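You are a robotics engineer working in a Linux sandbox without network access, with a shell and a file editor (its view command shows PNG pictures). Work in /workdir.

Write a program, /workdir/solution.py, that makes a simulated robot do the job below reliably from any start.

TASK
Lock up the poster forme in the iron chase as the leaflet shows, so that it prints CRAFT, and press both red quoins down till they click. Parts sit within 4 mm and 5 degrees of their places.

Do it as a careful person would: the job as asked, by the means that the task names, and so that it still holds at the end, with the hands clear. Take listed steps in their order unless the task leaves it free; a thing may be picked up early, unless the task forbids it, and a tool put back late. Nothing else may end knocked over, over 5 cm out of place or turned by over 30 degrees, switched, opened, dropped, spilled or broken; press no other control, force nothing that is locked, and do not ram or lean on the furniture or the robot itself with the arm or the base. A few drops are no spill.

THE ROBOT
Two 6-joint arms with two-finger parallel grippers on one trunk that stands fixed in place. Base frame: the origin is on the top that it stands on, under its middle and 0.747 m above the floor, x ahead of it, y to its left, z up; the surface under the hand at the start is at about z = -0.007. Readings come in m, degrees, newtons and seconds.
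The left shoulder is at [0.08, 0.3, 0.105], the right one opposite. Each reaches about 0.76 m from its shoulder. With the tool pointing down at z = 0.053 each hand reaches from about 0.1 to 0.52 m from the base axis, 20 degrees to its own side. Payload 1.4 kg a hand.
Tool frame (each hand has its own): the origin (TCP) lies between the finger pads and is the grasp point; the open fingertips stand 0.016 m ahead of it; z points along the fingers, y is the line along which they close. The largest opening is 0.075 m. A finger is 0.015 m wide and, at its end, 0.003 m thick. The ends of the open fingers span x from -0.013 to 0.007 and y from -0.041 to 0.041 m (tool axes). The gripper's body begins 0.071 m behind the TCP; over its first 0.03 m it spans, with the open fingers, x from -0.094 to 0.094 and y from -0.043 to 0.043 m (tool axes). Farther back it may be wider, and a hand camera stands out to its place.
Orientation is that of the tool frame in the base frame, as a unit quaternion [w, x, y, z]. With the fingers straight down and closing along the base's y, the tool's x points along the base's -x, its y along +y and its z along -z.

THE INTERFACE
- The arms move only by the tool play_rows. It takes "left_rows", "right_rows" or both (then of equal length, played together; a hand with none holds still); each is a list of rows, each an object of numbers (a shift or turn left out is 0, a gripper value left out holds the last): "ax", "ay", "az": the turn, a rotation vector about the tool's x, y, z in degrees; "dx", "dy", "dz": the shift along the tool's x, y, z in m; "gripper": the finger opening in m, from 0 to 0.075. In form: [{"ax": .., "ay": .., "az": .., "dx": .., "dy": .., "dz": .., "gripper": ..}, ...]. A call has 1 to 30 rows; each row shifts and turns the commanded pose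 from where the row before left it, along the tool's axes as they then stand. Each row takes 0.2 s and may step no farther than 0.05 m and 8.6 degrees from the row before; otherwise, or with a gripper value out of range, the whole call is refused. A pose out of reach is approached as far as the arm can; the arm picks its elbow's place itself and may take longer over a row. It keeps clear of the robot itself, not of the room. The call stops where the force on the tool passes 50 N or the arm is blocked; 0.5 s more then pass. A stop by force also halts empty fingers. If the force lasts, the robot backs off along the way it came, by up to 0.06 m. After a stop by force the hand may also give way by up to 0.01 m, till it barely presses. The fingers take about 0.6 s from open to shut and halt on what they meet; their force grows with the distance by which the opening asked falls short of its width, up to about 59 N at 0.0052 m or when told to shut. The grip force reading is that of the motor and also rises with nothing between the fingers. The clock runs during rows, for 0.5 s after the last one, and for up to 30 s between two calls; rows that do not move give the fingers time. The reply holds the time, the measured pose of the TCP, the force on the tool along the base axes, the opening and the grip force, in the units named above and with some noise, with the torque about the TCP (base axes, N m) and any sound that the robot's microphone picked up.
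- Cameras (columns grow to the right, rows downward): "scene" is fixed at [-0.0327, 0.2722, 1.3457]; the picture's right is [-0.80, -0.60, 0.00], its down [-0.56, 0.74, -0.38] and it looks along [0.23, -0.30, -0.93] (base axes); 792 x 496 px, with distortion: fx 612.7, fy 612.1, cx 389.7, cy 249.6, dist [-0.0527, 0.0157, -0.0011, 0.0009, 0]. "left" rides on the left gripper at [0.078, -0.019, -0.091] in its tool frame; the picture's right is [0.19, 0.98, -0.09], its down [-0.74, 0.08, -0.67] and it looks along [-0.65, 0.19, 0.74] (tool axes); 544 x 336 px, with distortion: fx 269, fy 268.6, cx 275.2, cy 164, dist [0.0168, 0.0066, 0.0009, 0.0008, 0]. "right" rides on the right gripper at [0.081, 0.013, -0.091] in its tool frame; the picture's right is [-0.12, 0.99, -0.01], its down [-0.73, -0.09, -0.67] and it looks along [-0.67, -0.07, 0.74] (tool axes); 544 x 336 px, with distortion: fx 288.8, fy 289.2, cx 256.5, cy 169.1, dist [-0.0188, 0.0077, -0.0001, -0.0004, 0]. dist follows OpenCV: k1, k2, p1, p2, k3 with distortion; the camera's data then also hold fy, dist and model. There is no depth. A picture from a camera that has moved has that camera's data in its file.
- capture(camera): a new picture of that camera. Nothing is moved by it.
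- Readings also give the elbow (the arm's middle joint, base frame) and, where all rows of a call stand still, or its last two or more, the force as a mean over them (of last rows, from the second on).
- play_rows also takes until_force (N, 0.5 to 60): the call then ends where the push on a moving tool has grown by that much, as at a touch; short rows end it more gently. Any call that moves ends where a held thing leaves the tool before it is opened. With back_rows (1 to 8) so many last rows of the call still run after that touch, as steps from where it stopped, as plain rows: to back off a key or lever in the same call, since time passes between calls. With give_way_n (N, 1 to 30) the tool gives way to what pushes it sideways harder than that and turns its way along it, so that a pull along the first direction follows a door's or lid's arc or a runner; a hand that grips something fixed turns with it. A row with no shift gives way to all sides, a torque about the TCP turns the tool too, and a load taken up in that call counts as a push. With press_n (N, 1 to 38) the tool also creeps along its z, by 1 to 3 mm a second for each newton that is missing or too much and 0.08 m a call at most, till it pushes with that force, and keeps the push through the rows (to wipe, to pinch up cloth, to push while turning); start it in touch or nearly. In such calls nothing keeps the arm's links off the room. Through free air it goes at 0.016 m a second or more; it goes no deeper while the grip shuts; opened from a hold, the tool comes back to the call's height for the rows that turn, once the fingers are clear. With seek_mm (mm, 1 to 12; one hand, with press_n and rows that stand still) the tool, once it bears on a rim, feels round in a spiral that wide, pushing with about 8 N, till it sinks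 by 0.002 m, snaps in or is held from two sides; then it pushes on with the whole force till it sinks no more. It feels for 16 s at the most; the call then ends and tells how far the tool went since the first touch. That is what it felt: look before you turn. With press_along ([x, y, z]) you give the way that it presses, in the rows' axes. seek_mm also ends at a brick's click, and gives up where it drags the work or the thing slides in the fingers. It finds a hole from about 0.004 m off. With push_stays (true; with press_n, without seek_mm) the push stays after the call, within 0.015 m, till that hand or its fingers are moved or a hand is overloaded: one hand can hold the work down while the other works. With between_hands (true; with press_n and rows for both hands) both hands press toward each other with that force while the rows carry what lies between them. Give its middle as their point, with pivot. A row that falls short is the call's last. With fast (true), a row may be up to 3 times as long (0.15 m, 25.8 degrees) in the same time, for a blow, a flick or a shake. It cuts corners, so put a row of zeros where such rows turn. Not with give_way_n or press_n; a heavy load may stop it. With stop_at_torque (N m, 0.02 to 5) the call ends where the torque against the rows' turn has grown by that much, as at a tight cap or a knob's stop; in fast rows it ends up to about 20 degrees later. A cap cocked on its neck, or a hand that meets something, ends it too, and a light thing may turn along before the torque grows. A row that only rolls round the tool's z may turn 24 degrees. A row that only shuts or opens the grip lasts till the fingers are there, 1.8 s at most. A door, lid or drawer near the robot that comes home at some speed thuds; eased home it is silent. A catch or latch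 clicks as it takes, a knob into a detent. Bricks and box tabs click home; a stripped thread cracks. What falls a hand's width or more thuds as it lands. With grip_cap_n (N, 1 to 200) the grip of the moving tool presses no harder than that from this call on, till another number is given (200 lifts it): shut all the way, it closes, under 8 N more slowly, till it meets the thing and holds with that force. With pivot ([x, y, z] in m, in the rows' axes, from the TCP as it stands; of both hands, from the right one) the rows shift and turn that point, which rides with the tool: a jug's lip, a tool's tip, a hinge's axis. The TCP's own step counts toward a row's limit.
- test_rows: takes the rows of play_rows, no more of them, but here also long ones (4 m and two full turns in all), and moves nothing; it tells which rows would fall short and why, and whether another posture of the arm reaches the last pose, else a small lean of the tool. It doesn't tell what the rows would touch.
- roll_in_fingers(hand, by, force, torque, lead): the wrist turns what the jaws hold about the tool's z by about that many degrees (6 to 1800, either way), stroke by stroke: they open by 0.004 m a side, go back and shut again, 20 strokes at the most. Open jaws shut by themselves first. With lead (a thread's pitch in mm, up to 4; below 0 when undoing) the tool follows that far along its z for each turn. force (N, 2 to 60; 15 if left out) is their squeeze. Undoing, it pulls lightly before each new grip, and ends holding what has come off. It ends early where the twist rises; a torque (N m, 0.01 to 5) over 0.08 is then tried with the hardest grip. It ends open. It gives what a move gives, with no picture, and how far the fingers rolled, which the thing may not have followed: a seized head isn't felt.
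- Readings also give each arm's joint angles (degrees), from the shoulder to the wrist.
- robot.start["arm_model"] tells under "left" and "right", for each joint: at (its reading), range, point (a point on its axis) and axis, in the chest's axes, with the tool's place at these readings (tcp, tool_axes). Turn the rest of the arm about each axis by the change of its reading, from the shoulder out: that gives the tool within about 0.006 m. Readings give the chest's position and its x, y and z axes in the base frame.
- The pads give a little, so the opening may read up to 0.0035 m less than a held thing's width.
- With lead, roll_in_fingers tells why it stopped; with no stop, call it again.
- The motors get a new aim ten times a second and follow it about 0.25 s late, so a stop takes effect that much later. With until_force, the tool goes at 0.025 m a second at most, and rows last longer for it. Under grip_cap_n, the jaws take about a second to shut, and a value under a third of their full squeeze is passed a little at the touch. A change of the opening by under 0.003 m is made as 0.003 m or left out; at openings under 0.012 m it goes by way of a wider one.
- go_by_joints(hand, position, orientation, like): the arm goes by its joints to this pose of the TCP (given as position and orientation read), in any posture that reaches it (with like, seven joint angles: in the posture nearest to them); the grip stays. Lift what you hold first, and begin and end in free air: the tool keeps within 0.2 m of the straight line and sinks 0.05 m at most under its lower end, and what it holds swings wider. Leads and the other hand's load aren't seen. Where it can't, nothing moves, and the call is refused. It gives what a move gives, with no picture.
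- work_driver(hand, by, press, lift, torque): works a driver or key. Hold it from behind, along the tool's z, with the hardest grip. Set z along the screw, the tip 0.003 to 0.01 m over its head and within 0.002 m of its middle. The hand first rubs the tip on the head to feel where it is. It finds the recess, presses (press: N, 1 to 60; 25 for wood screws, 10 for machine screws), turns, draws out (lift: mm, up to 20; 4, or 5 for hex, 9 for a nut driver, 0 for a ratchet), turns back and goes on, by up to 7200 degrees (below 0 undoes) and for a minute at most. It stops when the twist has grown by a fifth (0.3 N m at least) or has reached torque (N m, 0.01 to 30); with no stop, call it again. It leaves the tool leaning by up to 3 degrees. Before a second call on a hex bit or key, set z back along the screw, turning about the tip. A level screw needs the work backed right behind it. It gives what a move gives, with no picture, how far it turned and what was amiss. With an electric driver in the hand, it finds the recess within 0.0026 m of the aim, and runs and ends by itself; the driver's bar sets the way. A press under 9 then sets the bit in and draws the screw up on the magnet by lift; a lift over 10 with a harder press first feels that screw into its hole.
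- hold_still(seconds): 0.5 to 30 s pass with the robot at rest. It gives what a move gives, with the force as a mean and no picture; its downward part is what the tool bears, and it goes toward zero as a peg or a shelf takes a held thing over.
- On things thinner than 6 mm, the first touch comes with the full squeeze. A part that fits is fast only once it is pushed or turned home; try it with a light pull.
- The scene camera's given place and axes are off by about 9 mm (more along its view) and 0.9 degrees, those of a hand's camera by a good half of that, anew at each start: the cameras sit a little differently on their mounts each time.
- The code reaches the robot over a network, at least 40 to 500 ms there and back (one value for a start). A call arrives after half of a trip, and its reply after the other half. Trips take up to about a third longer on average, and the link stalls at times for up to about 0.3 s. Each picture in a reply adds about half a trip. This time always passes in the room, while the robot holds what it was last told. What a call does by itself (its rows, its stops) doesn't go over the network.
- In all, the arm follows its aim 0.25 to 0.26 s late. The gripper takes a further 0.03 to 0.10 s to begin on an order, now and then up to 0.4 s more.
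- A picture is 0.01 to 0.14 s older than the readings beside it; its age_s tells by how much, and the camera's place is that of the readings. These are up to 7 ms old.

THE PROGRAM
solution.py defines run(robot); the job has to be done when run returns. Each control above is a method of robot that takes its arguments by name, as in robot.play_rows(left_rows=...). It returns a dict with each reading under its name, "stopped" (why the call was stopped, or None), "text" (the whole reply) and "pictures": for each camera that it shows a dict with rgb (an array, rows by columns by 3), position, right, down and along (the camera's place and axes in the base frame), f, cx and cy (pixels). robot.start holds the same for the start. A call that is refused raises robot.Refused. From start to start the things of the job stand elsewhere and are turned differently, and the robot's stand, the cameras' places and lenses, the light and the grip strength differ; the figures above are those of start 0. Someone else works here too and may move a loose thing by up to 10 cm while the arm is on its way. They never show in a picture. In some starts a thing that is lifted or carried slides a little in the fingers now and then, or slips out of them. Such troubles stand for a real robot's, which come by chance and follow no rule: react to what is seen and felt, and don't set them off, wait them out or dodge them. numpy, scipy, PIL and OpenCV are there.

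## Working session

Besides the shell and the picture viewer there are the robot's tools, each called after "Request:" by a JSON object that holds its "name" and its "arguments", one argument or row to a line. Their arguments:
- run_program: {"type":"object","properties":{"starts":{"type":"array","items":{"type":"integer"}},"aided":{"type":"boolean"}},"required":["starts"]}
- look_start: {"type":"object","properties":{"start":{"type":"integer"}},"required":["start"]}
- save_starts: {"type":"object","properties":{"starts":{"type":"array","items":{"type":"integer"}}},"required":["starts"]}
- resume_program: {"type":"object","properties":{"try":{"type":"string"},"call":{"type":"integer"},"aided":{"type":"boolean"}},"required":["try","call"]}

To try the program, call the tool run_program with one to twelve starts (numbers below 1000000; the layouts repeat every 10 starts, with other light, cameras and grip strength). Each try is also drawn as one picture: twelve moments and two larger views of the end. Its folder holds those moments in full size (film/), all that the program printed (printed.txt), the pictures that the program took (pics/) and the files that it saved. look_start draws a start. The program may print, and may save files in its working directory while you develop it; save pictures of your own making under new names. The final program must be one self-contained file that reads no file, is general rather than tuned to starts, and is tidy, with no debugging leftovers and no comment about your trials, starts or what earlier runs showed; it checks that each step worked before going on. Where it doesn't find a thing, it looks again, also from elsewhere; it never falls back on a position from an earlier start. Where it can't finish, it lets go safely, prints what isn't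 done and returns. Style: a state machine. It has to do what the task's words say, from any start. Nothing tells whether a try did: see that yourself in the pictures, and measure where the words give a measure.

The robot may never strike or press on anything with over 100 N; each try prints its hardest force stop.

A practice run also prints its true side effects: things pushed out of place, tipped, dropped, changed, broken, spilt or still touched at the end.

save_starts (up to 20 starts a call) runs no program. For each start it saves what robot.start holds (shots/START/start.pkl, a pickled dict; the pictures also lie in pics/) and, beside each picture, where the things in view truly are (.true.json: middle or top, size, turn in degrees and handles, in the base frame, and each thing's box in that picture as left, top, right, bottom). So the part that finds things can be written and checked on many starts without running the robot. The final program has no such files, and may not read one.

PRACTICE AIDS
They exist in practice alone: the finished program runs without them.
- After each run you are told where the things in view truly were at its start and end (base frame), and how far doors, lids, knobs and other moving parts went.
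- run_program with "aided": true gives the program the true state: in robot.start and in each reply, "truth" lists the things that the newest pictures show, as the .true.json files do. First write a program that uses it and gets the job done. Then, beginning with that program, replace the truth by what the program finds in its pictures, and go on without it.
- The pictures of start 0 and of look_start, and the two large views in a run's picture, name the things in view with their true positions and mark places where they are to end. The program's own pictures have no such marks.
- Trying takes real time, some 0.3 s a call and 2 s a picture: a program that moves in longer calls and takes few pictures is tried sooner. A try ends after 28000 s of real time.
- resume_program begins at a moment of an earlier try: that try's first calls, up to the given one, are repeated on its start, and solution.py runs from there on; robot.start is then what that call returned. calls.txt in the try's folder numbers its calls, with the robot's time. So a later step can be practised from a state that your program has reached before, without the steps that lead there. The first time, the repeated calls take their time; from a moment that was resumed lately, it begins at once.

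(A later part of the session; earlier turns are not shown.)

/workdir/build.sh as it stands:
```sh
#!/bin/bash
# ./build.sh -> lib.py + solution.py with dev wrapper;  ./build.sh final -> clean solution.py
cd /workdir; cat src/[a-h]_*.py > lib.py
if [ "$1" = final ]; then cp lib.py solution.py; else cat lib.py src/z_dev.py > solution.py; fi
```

```bash
cd /workdir && cat src/d_world.py | sed -n 1,330p
```

```text
# --------------------------------------------------------------- world model

class Body:
    """A frame with an uncertain pose on its parent: the table (None), a hand or another body."""

    def __init__(self, kind, slot):
        self.kind, self.slot, self.topples = kind, slot, 0
        self.parent, self.pose = None, np.eye(4)

    @property
    def shape(self):
        return shape_of(self.kind, self.topples)


View = namedtuple('View', 'hand joints sway opening picture')
JOINT_ERRORS = np.array([[.06] * 6, [.002, .002, .002, .01, .01, .01], [.003] * 6, [.003] * 6, [.002] * 6])
FOOTPRINT = np.array(list(itertools.product(np.linspace(-1, 1, 15), np.linspace(-1, 1, 7), [0])))


def looseness(body, place, turn):
    """The covariance of a body that slides and turns on what carries it: a top, or the finger pads."""
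    normal = body.pose[1 if body.parent in SIDE else 2, :3]
    spread = np.zeros((6, 6))
    spread[:3, :3] = turn ** 2 * np.outer(normal, normal)
    spread[3:, 3:] = place ** 2 * (np.eye(3) - np.outer(normal, normal))
    return spread


class World:
    """A Kalman filter over the arms' errors, the scale of the job and the poses of its things.

    A joint's true angle is its reading plus an offset, a sag under load, play toward the
    load, play against the last motion, and a drift that fades as the arm moves on.
    """

    def __init__(self, start):
        self.scale, self.P = 1.0, np.array([[0.04 ** 2]])
        self.frames, self.things, self.gains = [], [], {hand: np.ones(3) for hand in SIDE}
        self.errors, self.error_slot, self.base, self.mount, self.given_mount, self.posture = {}, {}, {}, {}, {}, {}
        for hand in SIDE:
            self.errors[hand], self.error_slot[hand] = np.zeros(JOINT_ERRORS.shape), self.extend(JOINT_ERRORS.size)
            self.given_mount[hand] = inv(tool_reading(start, hand)) @ camera_reading(start['pictures'][hand])
            self.base[hand] = self.add('base', None, shift(*SHOULDER[hand]))
            self.mount[hand] = self.add('mount', hand, self.given_mount[hand])
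            self.forget(self.mount[hand].slot, [.007, .007, .007, .004, .004, .008])
            self.posture[hand] = joint_reading(start, hand)
        self.loosen()

    def extend(self, count):
        self.P = np.pad(self.P, (0, count))
        return slice(len(self.P) - count, len(self.P))

    def forget(self, slot, sigmas):
        self.P[slot] = self.P[:, slot] = 0
        self.P[slot, slot] = np.diag(np.square(sigmas))

    def add(self, kind, parent, pose):
        body = Body(kind, self.extend(6))
        self.frames.append(body)
        if body.shape:
            self.things.append(body)
        self.put(body, parent, pose, 0.05, 0.2)
        return body

    def put(self, body, parent, pose, place, turn):
        body.parent, body.pose = parent, pose
        self.forget(body.slot, np.repeat([.01, 0.7 * MM] if parent in SIDE else [.002, 0.2 * MM], 3))
        self.doubt(body, place, turn)

    def doubt(self, body, place, turn):
        self.P[body.slot, body.slot] += looseness(body, place, turn)

    def loosen(self):
        """Keeps the estimates but drops their certainty, so that the pictures can be weighed afresh."""
        self.forget(slice(0, 1), [0.04])
        for hand in SIDE:
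            self.forget(self.error_slot[hand], JOINT_ERRORS.ravel())
            self.forget(self.base[hand].slot, [.02, .02, .001, .015, .015, .015])
        for body in self.on(None):
            self.put(body, None, flat(body.pose), 0.03, 0.1)

    def pin(self, body):
        """Ties the table's frame to where the body lies now, so that the map does not drift."""
        lever = self.P[:, body.slot][:, 2:5]
        self.P -= lever @ np.linalg.solve(lever[body.slot][2:5] + 1e-8 * np.eye(3), lever.T)

    def all(self, kind):
        return [body for body in self.things if body.kind == kind]

    def on(self, parent):
        return [body for body in self.things if body.parent == parent]

    def lying(self):
        return [body for body in self.things if body.parent not in SIDE]

    def joint_causes(self, hand, q, sway):
        torque = gravity_torque(hand, q)
        return np.stack(np.broadcast_arrays(1, torque, np.tanh(torque / 0.05), sway, 1), -2)

    def joint_error(self, hand, q, sway):
        return (self.errors[hand] * self.joint_causes(hand, q, sway)).sum(-2)

    def stand(self, hand):
        return self.base[hand].pose @ shift(*-SHOULDER[hand])

    def tool(self, hand, q, sway):
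        return self.stand(hand) @ forward(hand, q + self.joint_error(hand, q, sway))

    def linearised(self, body, view):
        """The pose of a body (or of the view's hand) over the table, and its derivative by the state."""
        J = np.zeros((6, len(self.P)))
        if body is None:
            return np.eye(4), J
        if body == view.hand:
            causes = self.joint_causes(body, view.joints, view.sway)
            L = self.stand(body) @ links(body, view.joints + (self.errors[body] * causes).sum(0))
            axes = joint_axes(body, L)
            twists = np.c_[axes, np.cross(L[:6, :3, 3], axes)].T
            J[:, self.error_slot[body]] = np.hstack([twists * cause for cause in causes])
            J[:, self.base[body].slot] = adjoint(self.base[body].pose)
            return L[-1], J
        T, J = self.linearised(body.parent, view)
        J[:, body.slot] += adjoint(T @ body.pose)
        return T @ body.pose, J

    def camera(self, view):
        return self.tool(view.hand, view.joints, view.sway) @ self.mount[view.hand].pose

    def place_of(self, body):
        return body.pose if body.parent is None else body.parent.pose @ body.pose

    def gap(self, points, ignore=()):
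        """How far points are from the lying things; negative inside them."""
        gap = np.ones(points.shape[:-1])
        for body in self.lying():
            local = apply(inv(self.place_of(body)), points) / self.scale
            for low, high in body.shape.boxes if body not in ignore else ():
                out = np.maximum(low - local, local - high) * self.scale
                gap = np.minimum(gap, np.linalg.norm(np.maximum(out, 0), axis=-1) + np.minimum(out.max(-1), 0))
        return gap

    def intrusion(self, shape, pose, ignore=()):
        """How deep a part in this pose would stick in other things."""
        return -self.gap(apply(pose, (FOOTPRINT / 2 + (0, 0, 0.35)) * shape.size * self.scale), ignore).min()

    def expect(self, view, body):
        """The body (or the hand) as the view should show it, and the derivative of that pose."""
        (camera, by_camera), (pose, by_pose) = (self.linearised(b, view) for b in (self.mount[view.hand], body))
        relative, J = inv(camera) @ pose, adjoint(inv(pose)) @ (by_pose - by_camera)
        if body == view.hand:
            return Item(gripper(round(view.opening / MM, 1)), relative, 1), J
        J[3:, 0] = -relative[:3, :3].T @ relative[:3, 3] / self.scale
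        return Item(body.shape, relative, self.scale), J

    def scenery(self, view, but=None):
        camera, held = inv(self.camera(view)), inv(self.mount[view.hand].pose)
        items = [Item(b.shape, held @ b.pose if b.parent == view.hand else camera @ self.place_of(b), self.scale)
                 for b in self.things if b is not but and b.parent != OTHER[view.hand]]
        return [item for item in items if apply(item.pose, item.shape.corners)[:, 2].max() > NEAREST]

    def attend(self, view):
        """Makes this the view in hand: the drift fades, and the fingers are masked."""
        keep = 0.97 * np.exp(-np.abs(view.joints - self.posture[view.hand]).max() / (25 * DEG))
        self.posture[view.hand] = view.joints
        drift = slice(self.error_slot[view.hand].stop - 6, self.error_slot[view.hand].stop)
        self.errors[view.hand][-1] *= keep
        self.P[drift] *= keep
        self.P[:, drift] *= keep
        self.P[drift, drift] += np.diag(JOINT_ERRORS[-1] ** 2) * (1 - keep ** 2)
        view.picture.clear = view.picture.valid & ~grow(covered(view.picture, [self.expect(view, view.hand)[0]]), 5)

    def fuse(self, view, body, match, limit=np.inf):
        """Takes a match in, unless it surprises by more than the limit."""
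        item, J = self.expect(view, body)
        lever = self.P @ J.T
        spread = J @ lever
        blend = np.linalg.inv(np.eye(6) + match.information @ spread)
        expected = frame(item.pose[:3, :3], item.pose[:3, 3] * match.scale / item.scale)
        pull = -blend @ (match.information @ step_of(inv(match.pose) @ expected) + match.gradient)
        if pull @ spread @ pull > limit:
            return False
        change = lever @ pull
        self.P -= lever @ blend @ match.information @ lever.T
        self.P = (self.P + self.P.T) / 2
        self.scale += change[0]
        for hand in SIDE:
            self.errors[hand] += change[self.error_slot[hand]].reshape(-1, 6)
        for other in self.frames:
            other.pose = other.pose @ motion(change[other.slot])
        return True

    def in_sight(self, view, body):
        item = self.expect(view, body)[0]
        return view.picture.lookup(view.picture.clear, apply(item.pose, item.shape.points[::5] * item.scale)).mean()

    def measure(self, view, body, slack=0.0):
        """Looks for the body where it is expected, or up to about `slack` from there: the match or None."""
        if self.in_sight(view, body) < 0.2:
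            return None
        for loose in sorted({0.0, slack / 2}):
            item, J = self.expect(view, body)
            turn = min(2 * loose / body.shape.size.max(), 0.15)
            spread = 2 * J @ self.P @ J.T + looseness(body, 0.5 * MM + loose, 0.005 + turn)
            match = locate(view.picture, item, self.scenery(view, body), spread)
            if self.credible(view, body, match) if loose else convincing(match):
                self.doubt(body, loose, turn)
                if self.fuse(view, body, match, 30):
                    return match
        return None

    def credible(self, view, body, match):
        """Whether a match is good enough to show that a body has moved, and puts it where there is room for it."""
        return convincing(match, 0.8) and not (
            isinstance(body.parent, Body) and self.intrusion(body.shape, self.camera(view) @ match.pose, [body]) > 3 * MM)

    def fit_hand(self, views):
        """Finds where the camera sits on the hand, and its white balance, from the grey fingers."""
        greys = []
        for view in views:
            view.picture.clear = view.picture.valid
            item, J = self.expect(view, view.hand)
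            match = locate(view.picture, item, [], J @ self.P @ J.T + np.diag([0] * 3 + [MM ** 2] * 3))
            if match and match.support > 0.5:
                self.fuse(view, view.hand, match)
            greys.append(view.picture.rgb[shrink(covered(view.picture, [item]), 10)].mean(0))
        grey = np.mean(greys, 0)
        self.gains[views[0].hand] = grey.mean() / grey


def flat(pose, z=0.0):
    """The pose laid flat at that height."""
    return frame(rz(yaw_of(pose)), (*pose[:2, 3], z))


def covered(picture, items):
    if not items:
        return np.zeros_like(picture.valid)
    return Sketch(picture, items, picture.whole, 1).labels > 0


def convincing(match, support=0.65):
    return match is not None and match.count > 20 and match.support > support and match.misfit < 0.4 * match.support ** 2


def merit(match):
    return match.support - 2 * match.residue if match else -np.inf


# ------------------------------------------------------------ finding things

Blob = namedtuple('Blob', 'uv spot length width whole')
Fall = namedtuple('Fall', 'score topples pose matches')


def on_plane(camera, picture, uv, z):
    rays = picture.rays(uv) @ camera[:3, :3].T
    return camera[:3, 3] + rays * (z - camera[2, 3]) / np.minimum(rays[..., 2:], -1e-3)


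def blobs(camera, picture, mask):
    """The patches of a mask that could be parts lying within reach."""
    found, inner = [], shrink(picture.clear, 2)
    for contour in cv2.findContours(mask.astype('u1'), cv2.RETR_EXTERNAL, cv2.CHAIN_APPROX_NONE)[0]:
        uv = contour[:, 0]
        middle, sides, _ = cv2.minAreaRect(on_plane(camera, picture, uv, 0.015)[:, :2].astype('f4'))
        spot = np.array([*middle, 0.015])
        near = min(np.linalg.norm(spot[:2] - shoulder[:2]) for shoulder in SHOULDER.values()) < 0.63
        steep = np.linalg.norm(spot - camera[:3, 3]) < 1.9 * camera[2, 3]
        if near and steep and spot[0] > -0.08 and 0.025 < max(sides) < 0.3 and 0.008 < min(sides) < 0.13:
            found.append(Blob(picture.project(apply(inv(camera), spot)), spot, max(sides), min(sides),
                              inner[uv[:, 1], uv[:, 0]].all()))
    return found


def free_spread(pose, tilt, turn, across, along):
    """A covariance that is wider along the line of sight."""
    sight = unit(pose[:3, :3].T @ pose[:3, 3])
    spread = np.diag(np.square([tilt, tilt, turn, across, across, across]))
    spread[3:, 3:] += np.outer(sight, sight) * along ** 2
    return spread


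def find_chase(world, views):
    """Finds the chase by the red mark on its rim, or near where it was: (view, match) or None."""
    guesses, mark = [], shift(*np.multiply(MARKS[0][1], -MM * world.scale))
    for view in views:
        camera, picture = world.camera(view), view.picture
        picture.clear = picture.clear & ~grow(covered(picture, [world.expect(view, b)[0] for b in world.on(view.hand)]), 8)
        seeds = [([frame(rz(a * DEG), blob.spot) @ mark for a in range(0, 360, 8)], 8)
                 for blob in blobs(camera, picture, (picture.cues[..., 1] > 0.5) & picture.clear)
                 if blob.length < 0.07 and blob.width < 0.025]
        seeds += [([known.pose @ frame(rz(a * DEG)) for a in range(-30, 31, 6)], int(0.1 * picture.f / camera[2, 3]))
                  for known in world.all('chase') if world.in_sight(view, known) > 0.6]
        for poses, margin in seeds:
            results = rank(picture, [Item(SHAPES['chase'], inv(camera) @ pose, world.scale) for pose in poses], margin)
            _, share, pose = max(results, key=lambda result: result[0])
            guesses.append((share, view, Item(SHAPES['chase'], pose, world.scale)))
    matches = []
    for _, view, item in sorted(guesses, key=lambda guess: -guess[0])[:8]:
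        inside = [Item(b.shape, item.pose @ b.pose, world.scale) for b in world.things if isinstance(b.parent, Body)]
        spread = free_spread(item.pose, .05, .05, .004, .02)
        match = locate(view.picture, item, inside, spread)
        match = match and refine(view.picture, item._replace(pose=match.pose), inside, spread)
        if convincing(match, 0.78) and match.count > 100:
            matches.append((view, match))
    return max(matches, key=lambda m: m[1].support ** 4 * m[1].count, default=None)


def follow_chase(world, views):
    """Puts the chase where the views show it: the view that shows it best, or None."""
    view, match = find_chase(world, views) or (None, None)
    if match:
        world.attend(view)
        pose = flat(world.camera(view) @ match.pose)
        chase = next(iter(world.all('chase')), None) or world.add('chase', None, pose)
        if not world.fuse(view, chase, match, 30):
            world.put(chase, None, pose, 0.05, 0.2)
            world.fuse(view, chase, match)
    return view


def turns_of(kind):
    return np.radians(range(0, 180 if kind in PLAIN else 360, 15 if SHAPES[kind].size.max() < 0.06 else 4))


def identify(world, view, blob):
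    """The part that explains a blob best: (kind, match) or None."""
    camera, picture = world.camera(view), view.picture
```

```bash
cd /workdir && cat src/d_world.py | sed -n 330,580p; cat src/e_plan.py
```

```text
    camera, picture = world.camera(view), view.picture
    hue = sample(blur(picture.cues, 6), blob.uv[None])[0]
    kinds = [kind for kind, shape in SHAPES.items() if kind != 'chase' and ('quoin' in kind) == (hue[1] > hue[0])
             and shape.size.max() < 1.15 * blob.length + 0.015]
    margin = int((0.012 + blob.width / 4) * picture.f / np.linalg.norm(blob.spot - camera[:3, 3]))
    guesses = []
    for kind in kinds:
        turned = [Item(SHAPES[kind], inv(camera) @ frame(rz(a), (*blob.spot[:2], 0)), world.scale) for a in turns_of(kind)]
        results = rank(picture, turned, margin, world.scenery(view))
        first = int(np.argmax([result[0] for result in results]))
        for k in {first, first if kind in PLAIN else (first + len(turned) // 2) % len(turned)}:
            guesses.append((*results[k], kind))
    guesses.sort(key=lambda guess: -guess[0])
    matches = []
    for gain, share, pose, kind in guesses[:5]:
        if share > 0.15 and gain > 0.5 * guesses[0][0]:
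            item, spread = Item(SHAPES[kind], pose, world.scale), free_spread(pose, .02, .08, .002, 0.04 * pose[2, 3])
            match = locate(picture, item, world.scenery(view), spread)
            match = match and refine(picture, item._replace(pose=match.pose), world.scenery(view), spread, ((3, 2),))
            if convincing(match, 0.85) and match.residue < 0.52 and match.weakest > 0.55:
                shown = picture.lookup(picture.clear, apply(match.pose, item.shape.points * item.scale)).mean()
                matches += [(kind, match)] * bool(shown > (0.95 if kind in PLAIN else 0.8))
    return max(matches, key=lambda m: merit(m[1]), default=None)


def unexplained(world, view):
    """The wooden or red patches of a view that no known thing accounts for."""
    picture, camera = view.picture, world.camera(view)
    warm = (picture.cues[..., :2].sum(2) > 0.4) & picture.clear & ~grow(covered(picture, world.scenery(view)), 4)
    radius = int(0.006 * picture.f / camera[2, 3]) + 1
    return blobs(camera, picture, shrink(grow(warm, radius), radius))


def discover(world, views):
    """Adds the parts that the views show and the world lacks, each from the view that shows it best."""
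    def remoteness(entry):
        sight = world.camera(entry[0])[:3, 3] - entry[1].spot
        return sight @ sight / sight[2] * (1 if entry[1].whole else 1.6)

    def vacant(spot):
        return all(gap_to(world, body, spot) > 0.008 for body in world.on(None))

    for view, blob in sorted(((v, b) for v in views for b in unexplained(world, v)), key=remoteness):
        if not vacant(blob.spot):
            continue
        world.attend(view)
        kind, match = identify(world, view, blob) or (None, None)
        if match:
            camera = world.camera(view)
            pose = camera @ match.pose
            pose[:3, 3] = on_plane(camera, view.picture, view.picture.project(match.pose[:3, 3]), 0)
            if vacant(pose[:3, 3]):
                body = world.add(kind, None, flat(pose))
                if kind not in SPARE_LETTERS and not world.fuse(view, body, match, 40):
                    world.things.remove(body)


def ribbing(picture, item, topples):
    """Whether a quoin shows its ribs on the face that has them after so many topples: 1, -1, or 0 if unseen."""
    length, width, height = item.shape.size * item.scale
    normal, x = rx(topples * np.pi / 2)[:, 2], np.arange(6 * MM - length / 2, length / 2 - 6 * MM, RIB_PITCH / 10)
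    points = apply(item.pose, np.outer(x, (1, 0, 0)) + (normal + (0, 0, 1)) * (0, width / 2, height / 2))
    uv = picture.project(points)
    seen = picture.lookup(picture.clear, points) & (unit(points) @ item.pose[:3, :3] @ normal < -0.3)
    seen &= np.linalg.norm(np.gradient(uv, axis=0), axis=1) > 0.36
    if seen.sum() < 50:
        return 0
    light = np.log(sample(picture.tones, uv)[:, 0].clip(0) + 5)
    ripple = (light - ndimage.gaussian_filter1d(light, 6))[seen]
    waves = np.exp(2j * np.pi * np.outer(np.linspace(0.96, 1.04, 9), x[seen] / (RIB_PITCH * item.scale)))
    return 1 if np.abs(waves @ ripple).max() / seen.sum() > 0.45 * ripple.std() + 0.002 else -1


def rib_score(picture, item, topples):
    """Positive if a quoin's ribs speak for that many topples, negative if they speak against it."""
    signs = [ribbing(picture, item, k) for k in range(4)]
    return signs[topples] or -max(signs)


def reads_true(world, view, body):
    """Whether a part is what it is taken for, and not another letter, the other way round or on another face."""
    item, others = world.expect(view, body)[0], world.scenery(view, body)
    if body.kind in PLAIN or body.topples:
        return 'quoin' not in body.kind or rib_score(view.picture, item, body.topples) >= 0
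    spread = free_spread(item.pose, .01, .03, .001, .005)
    kinds = LETTERS if body.kind in LETTERS else [body.kind]
    merits = {(kind, turn): merit(refine(view.picture, Item(SHAPES[kind], item.pose @ frame(rz(turn)), item.scale), others, spread))
              for kind in kinds for turn in (0, np.pi)}
    return merits[body.kind, 0] > max(merits.values()) - 0.03


def at_rest(world, shape, pose):
    """The pose in which a part would lie there, on the known things under it."""
    sole, heights = FOOTPRINT * (shape.size * world.scale / 2 - 1.5 * MM), np.zeros(len(FOOTPRINT))
    for body in world.lying():
        local = apply(inv(flat(world.place_of(body))) @ flat(pose), sole)[:, :2] / world.scale
        for low, high in body.shape.boxes:
            over = ((local > low[:2]) & (local < high[:2])).all(1)
            heights = np.maximum(heights, over * (world.place_of(body)[2, 3] + high[2] * world.scale))
    a, b, c = linprog([0, 0, 1], -np.c_[sole[:, :2], np.ones(len(sole))], -heights, bounds=(-0.6, 0.6)).x
    return flat(pose, c) @ motion([np.arctan(b), -np.arctan(a), 0, 0, 0, 0])


def guess_fallen(world, view, kind, topples, spot):
    """The likeliest poses of a part that has come to rest near the spot."""
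    camera, picture, shape = world.camera(view), view.picture, shape_of(kind, topples)
    turned = [Item(shape, inv(camera) @ frame(rz(a), (*spot[:2], 0.005)), world.scale) for a in turns_of(kind)]
    guesses = rank(picture, turned, int(0.08 * picture.f / camera[2, 3]), world.scenery(view))
    top = shift(z=shape.size[2] * world.scale)
    for _, _, pose in sorted(guesses, key=lambda guess: -guess[0])[:3]:
        rest, uv = camera @ pose, picture.project((pose @ top)[:3, 3])
        for _ in range(2):
            rest = at_rest(world, shape, rest)
            rest[:3, 3] += on_plane(camera, picture, uv, (rest @ top)[2, 3]) - (rest @ top)[:3, 3]
        yield rest


def fit_fallen(world, views, kind, topples, pose):
    """Fits a part that may lie aslant to the views in turn."""
    shape, spread = shape_of(kind, topples), np.diag(np.square([.12, .12, .1, .004, .004, .004]))
    for fit in (locate, refine):
        matches = []
        for view in views:
            camera, spread = world.camera(view), spread + np.diag(np.repeat([.01, MM], 3) ** 2)
            match = fit(view.picture, Item(shape, inv(camera) @ pose, world.scale), world.scenery(view), spread)
            if match:
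                pose, spread = camera @ match.pose, inv(inv(spread) + match.information)
                matches.append((view, match))
    if len(matches) < 2:
        return Fall(-np.inf, topples, pose, matches)
    float_above = np.abs(apply(pose - at_rest(world, shape, pose), shape.corners)[:, 2]).mean()
    ribs = sum(rib_score(view.picture, Item(shape, match.pose, world.scale), topples) for view, match in matches if 'quoin' in kind)
    score = np.mean([merit(match) for _, match in matches]) + 0.3 * np.sign(ribs) - 20 * np.clip(float_above, 0.002, 0.015)
    return Fall(score, topples, pose, matches)


def find_fallen(world, views, kind, spot):
    """Looks for a part round the spot, on any of its faces and on top of anything: the best fit, or None."""
    fall = max((fit_fallen(world, order, kind, topples, pose) for order in (views[::-1], views)[:4 - len(views)]
                for topples in range(1 if 'strip' in kind else 4)
                for pose in guess_fallen(world, order[0], kind, topples, spot)), key=lambda fall: fall.score)
    sure = [match for _, match in fall.matches if convincing(match, 0.75) and match.residue < 0.55]
    return fall if len(sure) > 1 else None


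def add_fallen(world, kind, fall):
    body, chase = world.add(kind, None, fall.pose), world.all('chase')[0]
    body.topples = fall.topples
    world.forget(body.slot, [.1, .1, .1, .005, .005, .005])
    parent = None if gap_to(world, chase, fall.pose[:3, 3]) else chase
    floor = FLOOR * world.scale if parent else 0
    if np.abs(apply(fall.pose - flat(fall.pose, floor), body.shape.corners)[:, 2]).max() < 5 * MM:
        world.put(body, parent, flat(inv(chase.pose) @ fall.pose if parent else fall.pose, floor), 0.005, 0.1)
    for view, match in fall.matches:
        world.fuse(view, body, match, 40)


def gap_to(world, body, points):
    """How far points lie from a body's outline, seen from above."""
    local = apply(inv(flat(world.place_of(body))), points)[..., :2]
    return np.linalg.norm(np.maximum(np.abs(local) - body.shape.size[:2] * world.scale / 2, 0), axis=-1)


def map_table(world, views):
    """Calibrates both arms on the things in the views, and finds those things."""
    world.things = [body for body in world.things if body.parent or body.kind == 'chase']
    for view in views:
        world.attend(view)
    firsts = {hand: follow_chase(world, [view for view in views if view.hand == hand]) for hand in SIDE}
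    if not all(firsts.values()):
        return False
    views = sorted(views, key=lambda view: (view.hand, np.abs(view.joints - firsts[view.hand].joints).sum()))
    recount(world, views)
    discover(world, views)
    sightings = recount(world, views)
    world.loosen()
    for view, matches in zip(views, sightings):
        world.attend(view)
        for body in world.things:
            if matches.get(body):
                world.fuse(view, body, matches[body], 30)
    world.pin(world.all('chase')[0])
    return True


def recount(world, views):
    """Measures every thing in every view, and strikes those that the views don't bear out."""
    votes, sightings = {body: 0 for body in world.things if body.kind not in SPARE_LETTERS}, []
    for view in views:
        world.attend(view)
        sightings.append({body: world.measure(view, body) for body in votes
                          if world.in_sight(view, body) > (0.2 if body.kind == 'chase' else 0.7)})
        for body, match in sightings[-1].items():
            votes[body] += (1 if match else -0.7) / np.linalg.norm(world.camera(view)[:3, 3] - body.pose[:3, 3]) ** 3
    world.things = [body for body in world.things if votes.get(body, 1) > 0 or body.kind == 'chase']
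    return sightings


# ----------------------------------------------------------------- obstacles

CELL = 0.005
GRID = np.stack(np.meshgrid(np.arange(-0.25, 0.85, CELL), np.arange(-0.95, 0.95, CELL), [0.0], indexing='ij'), -1)[:, :, 0]
TALLEST = 0.3


def cell_of(points):
    index = np.rint((points[..., :2] - GRID[0, 0, :2]) / CELL).astype(int)
    return index[..., 0].clip(0, GRID.shape[0] - 1), index[..., 1].clip(0, GRID.shape[1] - 1)


def bare_table(world, view):
    """The pixels that show the table top itself: large, smooth and of its hue."""
    picture = view.picture
    pixels = np.dstack(np.meshgrid(np.arange(picture.width), np.arange(picture.height)))
    x, y, _ = np.moveaxis(on_plane(world.camera(view), picture, pixels, 0), -1, 0)
    hues = blur(picture.hues, 1.2)
    slope = np.hypot(*np.gradient(hues[..., 2]))
    smooth = picture.clear & (slope < 0.012 + 1.5 * np.median(slope)) & ~covered(picture, world.scenery(view))
    sure = smooth & (x > 0.12) & (x < 0.45) & (np.abs(y) < 0.68)
    if sure.sum() < 2000:
        return np.zeros_like(sure)
    tint = blur(hues, 1.5) - np.median(hues[sure], 0)
    alike = smooth & (np.hypot(tint[..., 0], tint[..., 1]) < 0.04) & (np.abs(tint[..., 2] + 0.1) < 0.45)
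    _, labels, stats, _ = cv2.connectedComponentsWithStats(shrink(alike, 2).astype('u1'))
    large = stats[:, cv2.CC_STAT_AREA] > 6000
    good = large | (np.bincount(labels[sure], minlength=len(large)) > 0.3 * stats[:, cv2.CC_STAT_AREA])
    return grow(good[labels] & (labels > 0), 5)


def carve(world, views):
    """How high unknown things may stand on each cell, given the sight lines that reach the table."""
    heights = np.full(GRID.shape[:2], TALLEST)
    for view in views:
        world.attend(view)
        known = covered(view.picture, world.scenery(view))
        free = (bare_table(world, view) | grow(known, 7)) & view.picture.clear
        for z in np.arange(0, TALLEST, 0.015):
            open_cells = heights > z
            passed = view.picture.lookup(free, apply(inv(world.camera(view)), GRID[open_cells] + (0, 0, z)))
            heights[open_cells] = np.where(passed, z, heights[open_cells])
    return ndimage.grey_opening(heights, size=3)


# ------------------------------------------------------------------ planning

def both_sides(balls):
    return np.array([(x, side * y, z, radius) for x, y, z, radius in balls for side in (1, -1)]) * MM


# Balls (x, y, z, radius) in tool axes; those of the fingers ride outward with the opening.
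FINGER_BALLS = both_sides([(3, 1.3, 14, 1.5), (-7.5, 1.3, 14, 1.5), (-11, 1.6, 9.5, 1.8), (3, 2, 5, 2), (-14.5, 2, 5, 2),
                           (-18, 2.5, 0, 2.5), (-23, 3, -6, 3), (2, 3.5, -13, 3.5), (-28, 3.5, -13, 3.5),
                           (-2, 8, -35, 8), (-38, 8, -35, 8), (-5, 12, -58, 14), (-50, 12, -58, 14)])
HAND_BALLS = both_sides([(-3, 45, -75, 16), (-70, 20, -85, 25), (-14, 20, -85, 22), (-46, 0, -129, 30),
                         (72, 12, -110, 24), (36, 3, -125, 18), (-44, 0, -170, 33)])
# The balls that the robot itself keeps off its own body, roughly.
GUARD_BALLS = both_sides([(0, 42, 12, 13), (-3, 59, -61, 16), (-76, 46, -42, 26), (-70, 20, -80, 25),
                          (69, 15, -117, 19), (36, 3, -128, 18)])
MOTOR_BALLS = np.array([(52, 0, -50, 37), (0, 0, 0, 40)]) * MM
PARK = np.radians([-30, -35, 100, 74, 90, 0])
LEVELS = np.array([.02, .03, .045, .06, .09, .12, .15, .21, TALLEST])
TIP_TO_TOOL = shift(1.6 * MM, 0, -15.3 * MM)
DETOURS = np.radians([[15, 0, 0, 0, 0, 0], [0, -22, 28, -6, 0, 0], [0, -10, 0, 0, 0, 0],
                      [0, 0, 0, 12, 0, 0], [0, 0, 0, 0, 8, 0], [0, 0, 0, 0, 0, 40]])
HOVER, RELEASE = 45 * MM, 4 * MM
Grasp = namedtuple('Grasp', 'hand approach hold width gape cost')


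def centres(frames, balls):
    return np.swapaxes(frames[..., :3, :3] @ balls[:, :3].T, -1, -2) + frames[..., None, :3, 3]


def to_segment(points, a, b):
    along = np.subtract(b, a)
    t = np.clip(((points - a) * along).sum(-1) / (along * along).sum(-1), 0, 1)
    return np.linalg.norm(points - a - t[..., None] * along, axis=-1)


def shortfall(gap, wanted):
    return np.maximum(1 - gap / wanted, 0) ** 2


def body_gap(hand, q):
    """The gap between the hand and its own column and upper arm, the mast and the parked arm."""
    L = links(hand, q)
    points = np.concatenate([centres(L[..., 6, :, :], GUARD_BALLS), centres(L[..., 3, :, :], MOTOR_BALLS)], -2)
    upper = centres(L[..., 1, :, :], np.array([(.019, 0, 0), (.01, 0, .264), (0, .035, 0), (0, -.035, 0)]))
    parked = np.vstack([SHOULDER[OTHER[hand]] * (1, 1, 0), links(OTHER[hand], PARK)[[1, 2, 3, 6], :3, 3]])
    gaps = [*(to_segment(points, a, b) - 0.085 for a, b in zip(parked, parked[1:])),
            to_segment(points, SHOULDER[hand] * (1, 1, 0), SHOULDER[hand] * (1, 1, 0.8)) - 0.045,
            to_segment(points, upper[..., 0:1, :], upper[..., 1:2, :]) - 0.042,
            to_segment(points, upper[..., 2:3, :], upper[..., 3:4, :]) - 0.036,
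            to_segment(points, (-.011, 0, 0), (-.063, 0, 0.8)) - 0.026, to_segment(points, (0, 0, 0), (0, 0, .032)) - 0.044]
    return (np.min(gaps, 0) - np.r_[GUARD_BALLS[:, 3], MOTOR_BALLS[:, 3]]).min(-1)


class Planner:
    """Rates tool poses by reach and clearance, and finds grasps, free spots and paths."""

    def __init__(self, world):
        self.world, self.failures = world, []
        self.set_obstacles(np.zeros(GRID.shape[:2]))

    def set_obstacles(self, heights):
        for hand in SIDE:
            x, y, _ = np.moveaxis(apply(inv(self.world.stand(hand)), GRID), -1, 0)
            heights = np.where((x < 0.13) & (np.abs(y) < 0.44), np.minimum(heights, 0.02), heights)
        layers = [heights > below + MM for below in np.r_[0, LEVELS[:-1]]]
        self.distances = np.dstack([(ndimage.distance_transform_edt(~layer) - ndimage.distance_transform_edt(layer))
                                    if layer.any() else np.full(layer.shape, 200) for layer in layers]).astype('f4') * CELL

    def obstacle_gap(self, points):
        beside, above = self.distances[cell_of(points)], np.float32(points[..., 2:] - LEVELS)
        outside = np.hypot(np.maximum(beside, 0), np.maximum(above, 0))
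        return (outside + np.minimum(np.maximum(beside, above), 0)).min(-1)

    def strain(self, hand, poses, opening, ignore=(), load=None, room=4 * MM):
        """A cost for each tool pose: about 0 if easy, over 5 if tight, infinite if out of reach."""
        world, cost = self.world, np.full(poses.shape[:-2], np.inf)
        true = inverse(hand, inv(world.stand(hand)) @ poses)
        read = true - world.joint_error(hand, true, 0)
        margin = np.minimum(np.minimum(true, read) - LIMITS[:, 0], LIMITS[:, 1] - np.maximum(true, read)).min(-1)
        able = margin > 2 * DEG
        poses, true, read = poses[able], true[able], read[able]
        fingers = FINGER_BALLS + np.sign(FINGER_BALLS) * (0, opening / 2, 0, 0)
        if load:
            fingers = np.vstack([fingers, np.pad(apply(load.pose, load.shape.points[::12] * world.scale), ((0, 0), (0, 1)))])
        tips, palm = centres(poses, fingers), centres(poses, HAND_BALLS)
        motors = centres(world.stand(hand) @ links(hand, true)[..., 3, :, :], MOTOR_BALLS)
        near = np.minimum(world.gap(tips, ignore), self.obstacle_gap(tips) - 3 * MM) - fingers[:, 3]
        low = np.minimum(world.gap(palm), palm[..., 2]) - HAND_BALLS[:, 3]
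        far = self.obstacle_gap(np.concatenate([palm, motors], -2)) - np.r_[HAND_BALLS[:, 3], MOTOR_BALLS[:, 3]]
        own = np.minimum(body_gap(hand, read), body_gap(hand, true) + 8 * MM)
        cost[able] = (2 * shortfall(margin[able], 12 * DEG) + 8 * shortfall(near.min(-1), room)
                      + 10 * shortfall(low.min(-1), 10 * MM) + 4 * shortfall(far.min(-1), 25 * MM)
                      + 4 * shortfall(own, 18 * MM))
        return cost

    def visit(self, hand, poses, opening, ignore=()):
        """The cost of coming down to each pose from above."""
        return np.maximum(self.strain(hand, poses, opening, ignore),
                          self.strain(hand, shift(z=HOVER) @ poses, opening, ignore))

    def grasps(self, body):
        """The ways to take a lying body, as tool poses in its frame."""
        size = body.shape.size * self.world.scale
        deep = {'strip': 9, 'quoin': 8}.get(body.kind.split()[-1], 14)
        styles = [(deep, 18, 0), (deep, 10, 2.5), (deep / 2, 14, 5)]
        for across in (axis for axis in range(2) if size[axis] < 0.06):
            offsets = (0,) if size[1 - across] < 0.08 else (0, -0.15, 0.15, -0.3, 0.3)
            ways = itertools.product((1, -1), range(-32, 33, 8), (0, -12, 12), offsets, styles)
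            for sign, pitch, roll, offset, (bite, gape, cost) in ways:
                upright = frame(rz((90 * across + 90 * sign) * DEG) @ DOWN, (0, 0, size[2]))
                half = shift(z=(bite - abs(pitch) * 0.05) / 2 * MM)
                tip = upright @ shift(offset * size[1 - across]) @ half @ frame(rx(roll * DEG)) @ half
                hold = tip @ frame(ry(pitch * DEG)) @ TIP_TO_TOOL
                width = size[across] + bite * MM * abs(roll) * DEG
                cost += (pitch / 20) ** 2 + (offset / 0.17) ** 2 + (2.5 + 60 * size[across]) * bool(roll)
                yield Grasp(None, hold, hold, width, width + gape * MM, cost)

    def pokes(self, start, end, height, extra=0.0):
        """The ways to bring shut fingers from one frame to the next. With a height, they push a face that high along x."""
        for turn, askew, lean, pitch in itertools.product((90, -90), (0, -20, 20, -45, 45), (0, -10, 10), range(-32, 33, 8)):
            tool = frame(ry((lean - 10 * bool(height)) * DEG) @ rz((turn + askew) * DEG) @ DOWN @ ry(pitch * DEG)) @ TIP_TO_TOOL
            (x, _, z), radius = centres(tool, FINGER_BALLS).T, FINGER_BALLS[:, 3]
            tool = shift(-(x + radius)[z < height].max() if height else 0, 0, -(z - radius).min()) @ tool
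            cost = (askew / 18) ** 2 + (lean / 10) ** 2 + (pitch / (20 if height else 8)) ** 2
            yield Grasp(None, start @ tool, end @ tool, 0, 0, cost + extra)

    def lookouts(self, spot, aside):
        """The tool poses from which a hand's camera sees the spot, clear of the fingers or `aside` of their load."""
        ways = itertools.product(SIDE, range(0, 360, 15), range(0, 49, 12), (0.23, 0.28), {-aside, aside})
        for hand, yaw, pitch, distance, x in ways:
            R, mount = rz(yaw * DEG) @ DOWN @ ry(pitch * DEG), self.world.mount[hand].pose
            pose = frame(R, spot - R @ apply(mount, np.array([x, -0.2, 1]) * distance))
            yield Grasp(hand, pose, pose, 0, 0, ((pitch - 24) / 24) ** 2 + 30 * (0.28 - distance))

    def vantage(self, hand, spot, aside):
        """The posture, high above all things, in which the hand's camera has the spot that far aside of the fingers."""
        ways = itertools.product(range(-70, 71, 10), [(0, 70), (-30, 97)], range(60, 121, 10), range(-105, 106, 15))
        postures = np.radians([(turn, *fold, 74, lean, spin) for turn, fold, lean, spin in ways])
        postures = postures[body_gap(hand, postures) > 0.08]
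        cameras = self.world.tool(hand, postures, 0) @ self.world.mount[hand].pose
        sight = centres(inv(cameras), spot[None])[:, 0]
        miss = np.linalg.norm(unit(sight) - unit(np.array([aside, -0.15, 1])), axis=1)
        return postures[np.argmin(miss + np.linalg.norm(sight, axis=1))]

    def ill_luck(self, hand, poses):
        """A cost for poses like those in which something has gone wrong."""
        return sum(5.0 * (np.linalg.norm(poses[:, :2, 3] - pose[:2, 3], axis=1) < 0.04)
                   * (np.linalg.norm(poses[:, :3, :3] - pose[:3, :3], axis=(1, 2)) < 0.45)
                   for failed, pose in self.failures if failed == hand)

    def rated(self, grasps, aim, ignore=(), wide=False):
        """The grasps, for either hand, whose tool pose aim(grasp) is in reach, with that cost added."""
        groups, rated = {}, []
        for grasp in grasps:
            for hand in [grasp.hand] if grasp.hand else SIDE:
                groups.setdefault((hand, grasp.gape if wide else grasp.width), []).append(grasp)
        for (hand, opening), some in groups.items():
            poses = np.array([aim(grasp) for grasp in some])
            costs = self.visit(hand, poses, opening, ignore) + self.ill_luck(hand, poses)
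            rated += [g._replace(hand=hand, cost=g.cost + c) for g, c in zip(some, costs) if c < 60]
        return sorted(rated, key=lambda grasp: grasp.cost)

    def free_spots(self, body):
        """Poses in which the body could lie on the table with room all round."""
        x, y, yaw = np.mgrid[0.13:0.47:0.025, -0.55:0.56:0.025, 0:2 * np.pi:np.pi / 8].reshape(3, -1)
        spots = frame(rz(yaw), np.c_[x, y, 0 * x])
        half = body.shape.size * self.world.scale / 2
        outline = np.array(list(itertools.product(np.linspace(-1, 1, 3 + int(half[0] / 0.012)), (-1, 0, 1), [0.1]))) * half
        points = centres(spots, outline)
        gap = np.minimum(self.world.gap(points, [body]), self.obstacle_gap(points) - 8 * MM).min(-1)
        return spots[gap > 12 * MM], 2 * shortfall(gap[gap > 12 * MM], 30 * MM)

    def tipped(self, body):
        """The pose of a toppled body when it stands on an edge, leaning over toward its proper face."""
        shape, scale = body.shape, self.world.scale
        middle, sense = shape.corners.mean(0) * scale, 1 if body.topples == 3 else -1
        turns = rotation(shape.long_axis, sense * np.radians(range(100)))
        heights = ((middle - shape.points * scale) @ turns[:, 2].T).max(0)
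        beyond = heights[:75].argmax() + 12
        return frame(turns[beyond], (0, 0, heights[beyond])) @ shift(*-middle)

    def relays(self, body, start, firsts, seconds, goal, stance=np.eye(4)):
        """For each first grasp, the best spot to set the body down for one of the second grasps."""
        spots, costs = self.free_spots(body)
        way = sum(np.linalg.norm(spots[:, :2, 3] - end[:2, 3], axis=1) for end in (start, goal))
        keep = np.argsort(costs + 4 * way)[:2500]
        spots, costs = spots[keep], (costs + 4 * way)[keep]
        costs = costs + np.min([g.cost + self.visit(g.hand, spots @ g.hold, g.gape, [body]) for g in seconds], 0)
        spots, costs = spots[costs < 60] @ stance, costs[costs < 60]
        for grasp in firsts if len(spots) else ():
            poses = spots @ grasp.hold
            total = grasp.cost + costs + self.visit(grasp.hand, poses, grasp.gape, [body]) + self.ill_luck(grasp.hand, poses)
            if total.min() < np.inf:
                yield grasp._replace(cost=total.min()), spots[total.argmin()]

    def paths(self, hand, start, goal, opening, load):
        """Ways between two tool poses, as lists of poses, the clearest first."""
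        stand, random = self.world.stand(hand), np.random.default_rng(0)
        ends = inverse(hand, inv(stand) @ np.array([start, goal]))
        count = 3 + int(np.abs(ends[1] - ends[0]).max() / (15 * DEG))
        blend = np.array([np.interp(np.linspace(0, 3, 3 * count + 1), range(4), row) for row in np.eye(4)]).T
        straight = np.linspace(ends[0], ends[1], 4)
        for scatter, tries in ((0, 1), (1, 250)):
            knots = np.tile(straight, (tries, 1, 1))
            size = scatter * random.uniform(0.2, 1, (tries, 1, 1))
            noise = random.normal(size=(tries, 1, 6)) + 0.6 * random.normal(size=(tries, 2, 6))
            knots[:, 1:3] += size * noise @ DETOURS
            heights = np.tile(np.linspace(start[2, 3], goal[2, 3], 4), (tries, 1))
            heights[:, 1:3] += size[:, 0] * random.uniform(0, 0.09, (tries, 1))
            poses = stand @ forward(hand, blend @ knots)
            if max(start[2, 3], goal[2, 3]) < 0.15:
                poses[..., 2, 3] = heights @ blend.T
            strain = np.minimum(self.strain(hand, poses, opening, (), load, 12 * MM), 200)
            remote = np.abs((blend @ knots)[:, :, None] - ends).max(-1) / (8 * DEG)
            excess = (strain - (np.clip(2 - remote, 0, 1) * strain[:, None, [0, -1]]).max(-1)).max(1)
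            for k in np.argsort(excess + strain.mean(1) + size[:, 0, 0])[:6]:
                if excess[k] < (15 if scatter else 1):
                    yield poses[k, 1:]
```

```bash
cd /workdir && cat ed.py mkres.sh lg.sh inj.py; grep -n "SET side quoin" -A28 runs/028_start209/log.txt | grep -v "^\[[0-9]* [0-9]*s\]      " | head -40
```

```text
def sub(f,a,b,n=1):
    import glob
    p=glob.glob(f'/workdir/src/{f}_*.py')[0];s=open(p).read()
    assert s.count(a)>=1 and (n==0 or s.count(a)==n),(f,s.count(a),a)
    open(p,'w').write(s.replace(a,b))
def between(f,a,b,new):
    import glob
    p=glob.glob(f'/workdir/src/{f}_*.py')[0];s=open(p).read()
    assert s.count(a)==1,(s.count(a),a)
    i=s.index(a);j=s.index(b,i+1) if b else len(s)
    open(p,'w').write(s[:i]+new+s[j:])
#!/bin/bash
# mkres.sh RUN_START snap_index body.py : dev solution that goes on from a saved Job; body.py defines go(job)
./build.sh
d=$(printf "/workdir/runs/%03d_start%s" ${1%_*} ${1#*_})
python3 - "$d" $2 $3 <<'P'
import pickle,sys,base64,zlib
R=pickle.load(open(sys.argv[1]+'/snaps.pkl','rb'));k=int(sys.argv[2]);s=R['snaps'][k]
blob=base64.b64encode(zlib.compress(pickle.dumps((s['job'],[h for n,h in R['heights'] if n<=k+1][-1],s['call'])))).decode()
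open('solution.py','a').write(f'''
BLOB = "{blob}"
class Up(pickle.Unpickler):
    def persistent_load(s, p):
        return SPY[0] if p == 'robot' else None if p == 'big' else SHAPES[p[1:]] if p[0] == 'S' and p[1:] in SHAPES else globals()[p]
SPY = []
def make_job(spy):
    import base64, zlib
    SPY.append(spy); j, h, CALLS[0] = pickle.loads(zlib.decompress(base64.b64decode(BLOB)))
    job = Up(io.BytesIO(j)).load(); job.planner.set_obstacles(h.astype(float)); return job
'''+open(sys.argv[3]).read())
print('resume at call',s['call'])
P
#!/bin/bash
# lg.sh 15_10 [from] [to] [v]  : log without the measure lines unless v
d=$(printf "runs/%03d_start%s" ${1%_*} ${1#*_})
awk -F'[][ ]' -v a=${2:-0} -v b=${3:-99999} '$2>=a && $2<=b' $d/log.txt | if [ "$4" = v ]; then cat; elif [ "$4" = s ]; then grep -v "\]   [ slt]\|  grip"; else grep -v "\]       "; fi | cut -c1-${W:-170}

# ---- drop injection
RNG = [None]; DROPPED = set(); PROB = 0.55
_drive = Arm.drive; _travel = Arm.travel; CARRY = [False]
def travel_i(arm, *a, **k):
    CARRY[0] = True
    try: return _travel(arm, *a, **k)
    finally: CARRY[0] = False
def drive_i(arm, postures, pace=0.035, opening=None):
    job = JOB[0]
    if RNG[0] is None: RNG[0] = np.random.default_rng(int(job.robot.start['pictures']['scene']['rgb'].sum()) + SEED)
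    if CARRY[0] and arm.load and job.place not in DROPPED:
        DROPPED.add(job.place)
        if RNG[0].random() < PROB:
            poses = arm.timed(postures, pace); n = max(2, min(29, int(len(poses) * RNG[0].uniform(.15, 1))))
            rows = arm.rows(poses[:n]); rows[-2]['gripper'] = arm.opening + 0.005
            arm.play(rows); arm.play([{'gripper': 0}]); arm.anchor()
            L('INJECT drop', job.place.name, n, 'of', len(poses), mm(arm.pose[:3, 3]))
            raise Setback('injected drop')
    return _drive(arm, postures, pace, opening)
Arm.travel = travel_i; Arm.drive = drive_i
SEED = 0
def print(*a):
    L('PRINT', *a)
    if 'injected' not in a[0] and 'RECOVER' not in a[0]: _print(f'[{CALLS[0]}]', str(a[0])[:90])
862:[591 1192s] SET side quoin cpu 177
863-[593 1198s]   travel left (231.3 113.7 80.7) err (-0.3 -1.0 -1.8)
864-[594 1198s]   look #162 left (231.1 112.7 79.0) <51.7 8.3 106.2 61.0 88.2 -25.2>
865-[594 1198s]       short quoin held sup 0.84 n 101 mis 0.00 res 0.35 d (-0.1 -1.9 -0.6) <0.3 -0.2 -0.2>
866-[594 1198s]       chase  sup 0.90 n 428 mis 0.01 res 0.25 d (-0.9 -1.1 2.1) <0.1 -0.2 -0.1>
867-[594 1198s]       C in sup 0.97 n 131 mis 0.05 res 0.29 d (0.4 -0.0 0.1) <-0.0 0.5 0.0>
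868-[594 1198s]       short strip in sup 0.97 n 171 mis 0.00 res 0.24 d (-0.0 0.1 -0.3) <0.1 0.1 0.1>
869-[595 1200s]   slide n=1 miss 1.7/2.0 (-1.2 0.1 1.2) z (53.4) F [0.0, -0.4, 0.8]
870-[596 1200s]   look #163 left (229.3 115.1 54.7) <51.7 8.3 111.4 55.4 88.1 -25.2>
871-[596 1200s]       short quoin held sup 0.97 n 111 mis 0.00 res 0.39 d (-0.1 0.3 0.3) <0.0 -0.0 -0.0>
872-[596 1200s]       chase  sup 0.99 n 300 mis 0.01 res 0.22 d (-0.5 0.3 0.0) <-0.0 0.0 0.0>
873-[596 1200s]       long strip in sup 1.00 n 31 mis 0.01 res 0.20 d (-0.2 -0.3 -0.1) <0.1 -0.1 0.1>
874-[596 1200s]       C in sup 0.92 n 190 mis 0.06 res 0.24 d (0.2 -0.0 0.1) <-0.0 0.1 -0.0>
875-[596 1200s]       short strip in sup 0.96 n 169 mis 0.00 res 0.24 d (-0.0 0.1 -0.2) <0.1 0.0 -0.1>
876-[599 1207s]   slide n=3 miss 0.9/1.0 (0.5 -0.7 0.2) z (51.1) F [-0.1, 0.0, -0.8]
877-[604 1215s] PRINT SET: the left hand is held up
878-[604 1215s] RECOVER side quoin cpu 177
879-[605 1217s]   slide n=1 miss 2.9/inf (0.4 -0.5 -2.9) z (89.7) F [0.2, 0.4, -0.6]
880-[606 1217s] RELAY side quoin cpu 181
881-[608 1224s]   travel left (253.9 53.3 73.9) err (2.1 -0.1 0.9)
882-[609 1224s]   look #164 left (256.0 53.5 75.0) <53.3 21.2 90.0 63.0 88.2 -13.4>
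883-[609 1224s]       short quoin held sup 0.88 n 105 mis 0.00 res 0.34 d (0.0 -0.5 -0.6) <-0.2 -0.0 0.0>
884-[610 1227s]   slide n=1 miss 1.3/2.0 (-0.4 0.8 -0.9) z (37.5) F [0.3, 0.0, 0.1]
885-[611 1228s]   slide n=1 miss 1.2/2.0 (-1.0 0.5 0.3) z (29.5) F [-0.7, 0.0, 0.2]
886-[612 1230s]   grip (55.5 55.1)
887-[613 1233s]   slide n=1 miss 3.1/inf (0.3 -0.2 -3.1) z (74.5) F [-0.4, -0.2, -1.5]
888-[614 1233s]   look #165 left (253.0 54.0 71.5) <53.6 21.9 89.9 63.5 88.3 -13.0>
889-[614 1233s]       short quoin  sup 1.00 n 147 mis 0.01 res 0.28 d (1.1 3.8 -0.8) <0.0 0.0 0.0>
890-[616 1239s]   travel left (197.1 395.1 259.5) err (1.1 -1.4 3.5)
--
922:[626 1256s] SET side quoin cpu 182
923-[628 1258s]   travel right (231.1 108.9 80.7) err (1.6 1.3 1.5)
924-[629 1258s]   look #168 right (232.6 110.3 82.5) <66.0 41.5 56.9 72.2 84.1 -39.2>
925-[629 1258s]       short quoin held sup 0.99 n 73 mis 0.00 res 0.45 d (0.1 -0.2 1.3) <0.2 -0.1 0.2>
926-[629 1258s]       chase  sup 0.95 n 296 mis 0.00 res 0.33 d (0.3 -0.5 0.2) <-0.0 -0.1 0.0>
927-[629 1258s]       long strip in sup 0.97 n 29 mis 0.00 res 0.31 d (-0.1 -0.1 -0.2) <-0.0 -0.1 0.1>
928-[629 1258s]       C in NONE sight 1.00
929-[629 1258s]       R in sup 0.92 n 58 mis 0.04 res 0.32 d (-0.0 0.0 0.0) <-0.0 0.0 0.0>
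930-[629 1258s]       F in sup 0.95 n 68 mis 0.03 res 0.35 d (0.0 0.0 -0.1) <-0.0 -0.0 -0.0>
931-[629 1258s]       T in sup 0.98 n 63 mis 0.02 res 0.38 d (0.0 0.0 -0.1) <0.0 -0.0 -0.0>
```

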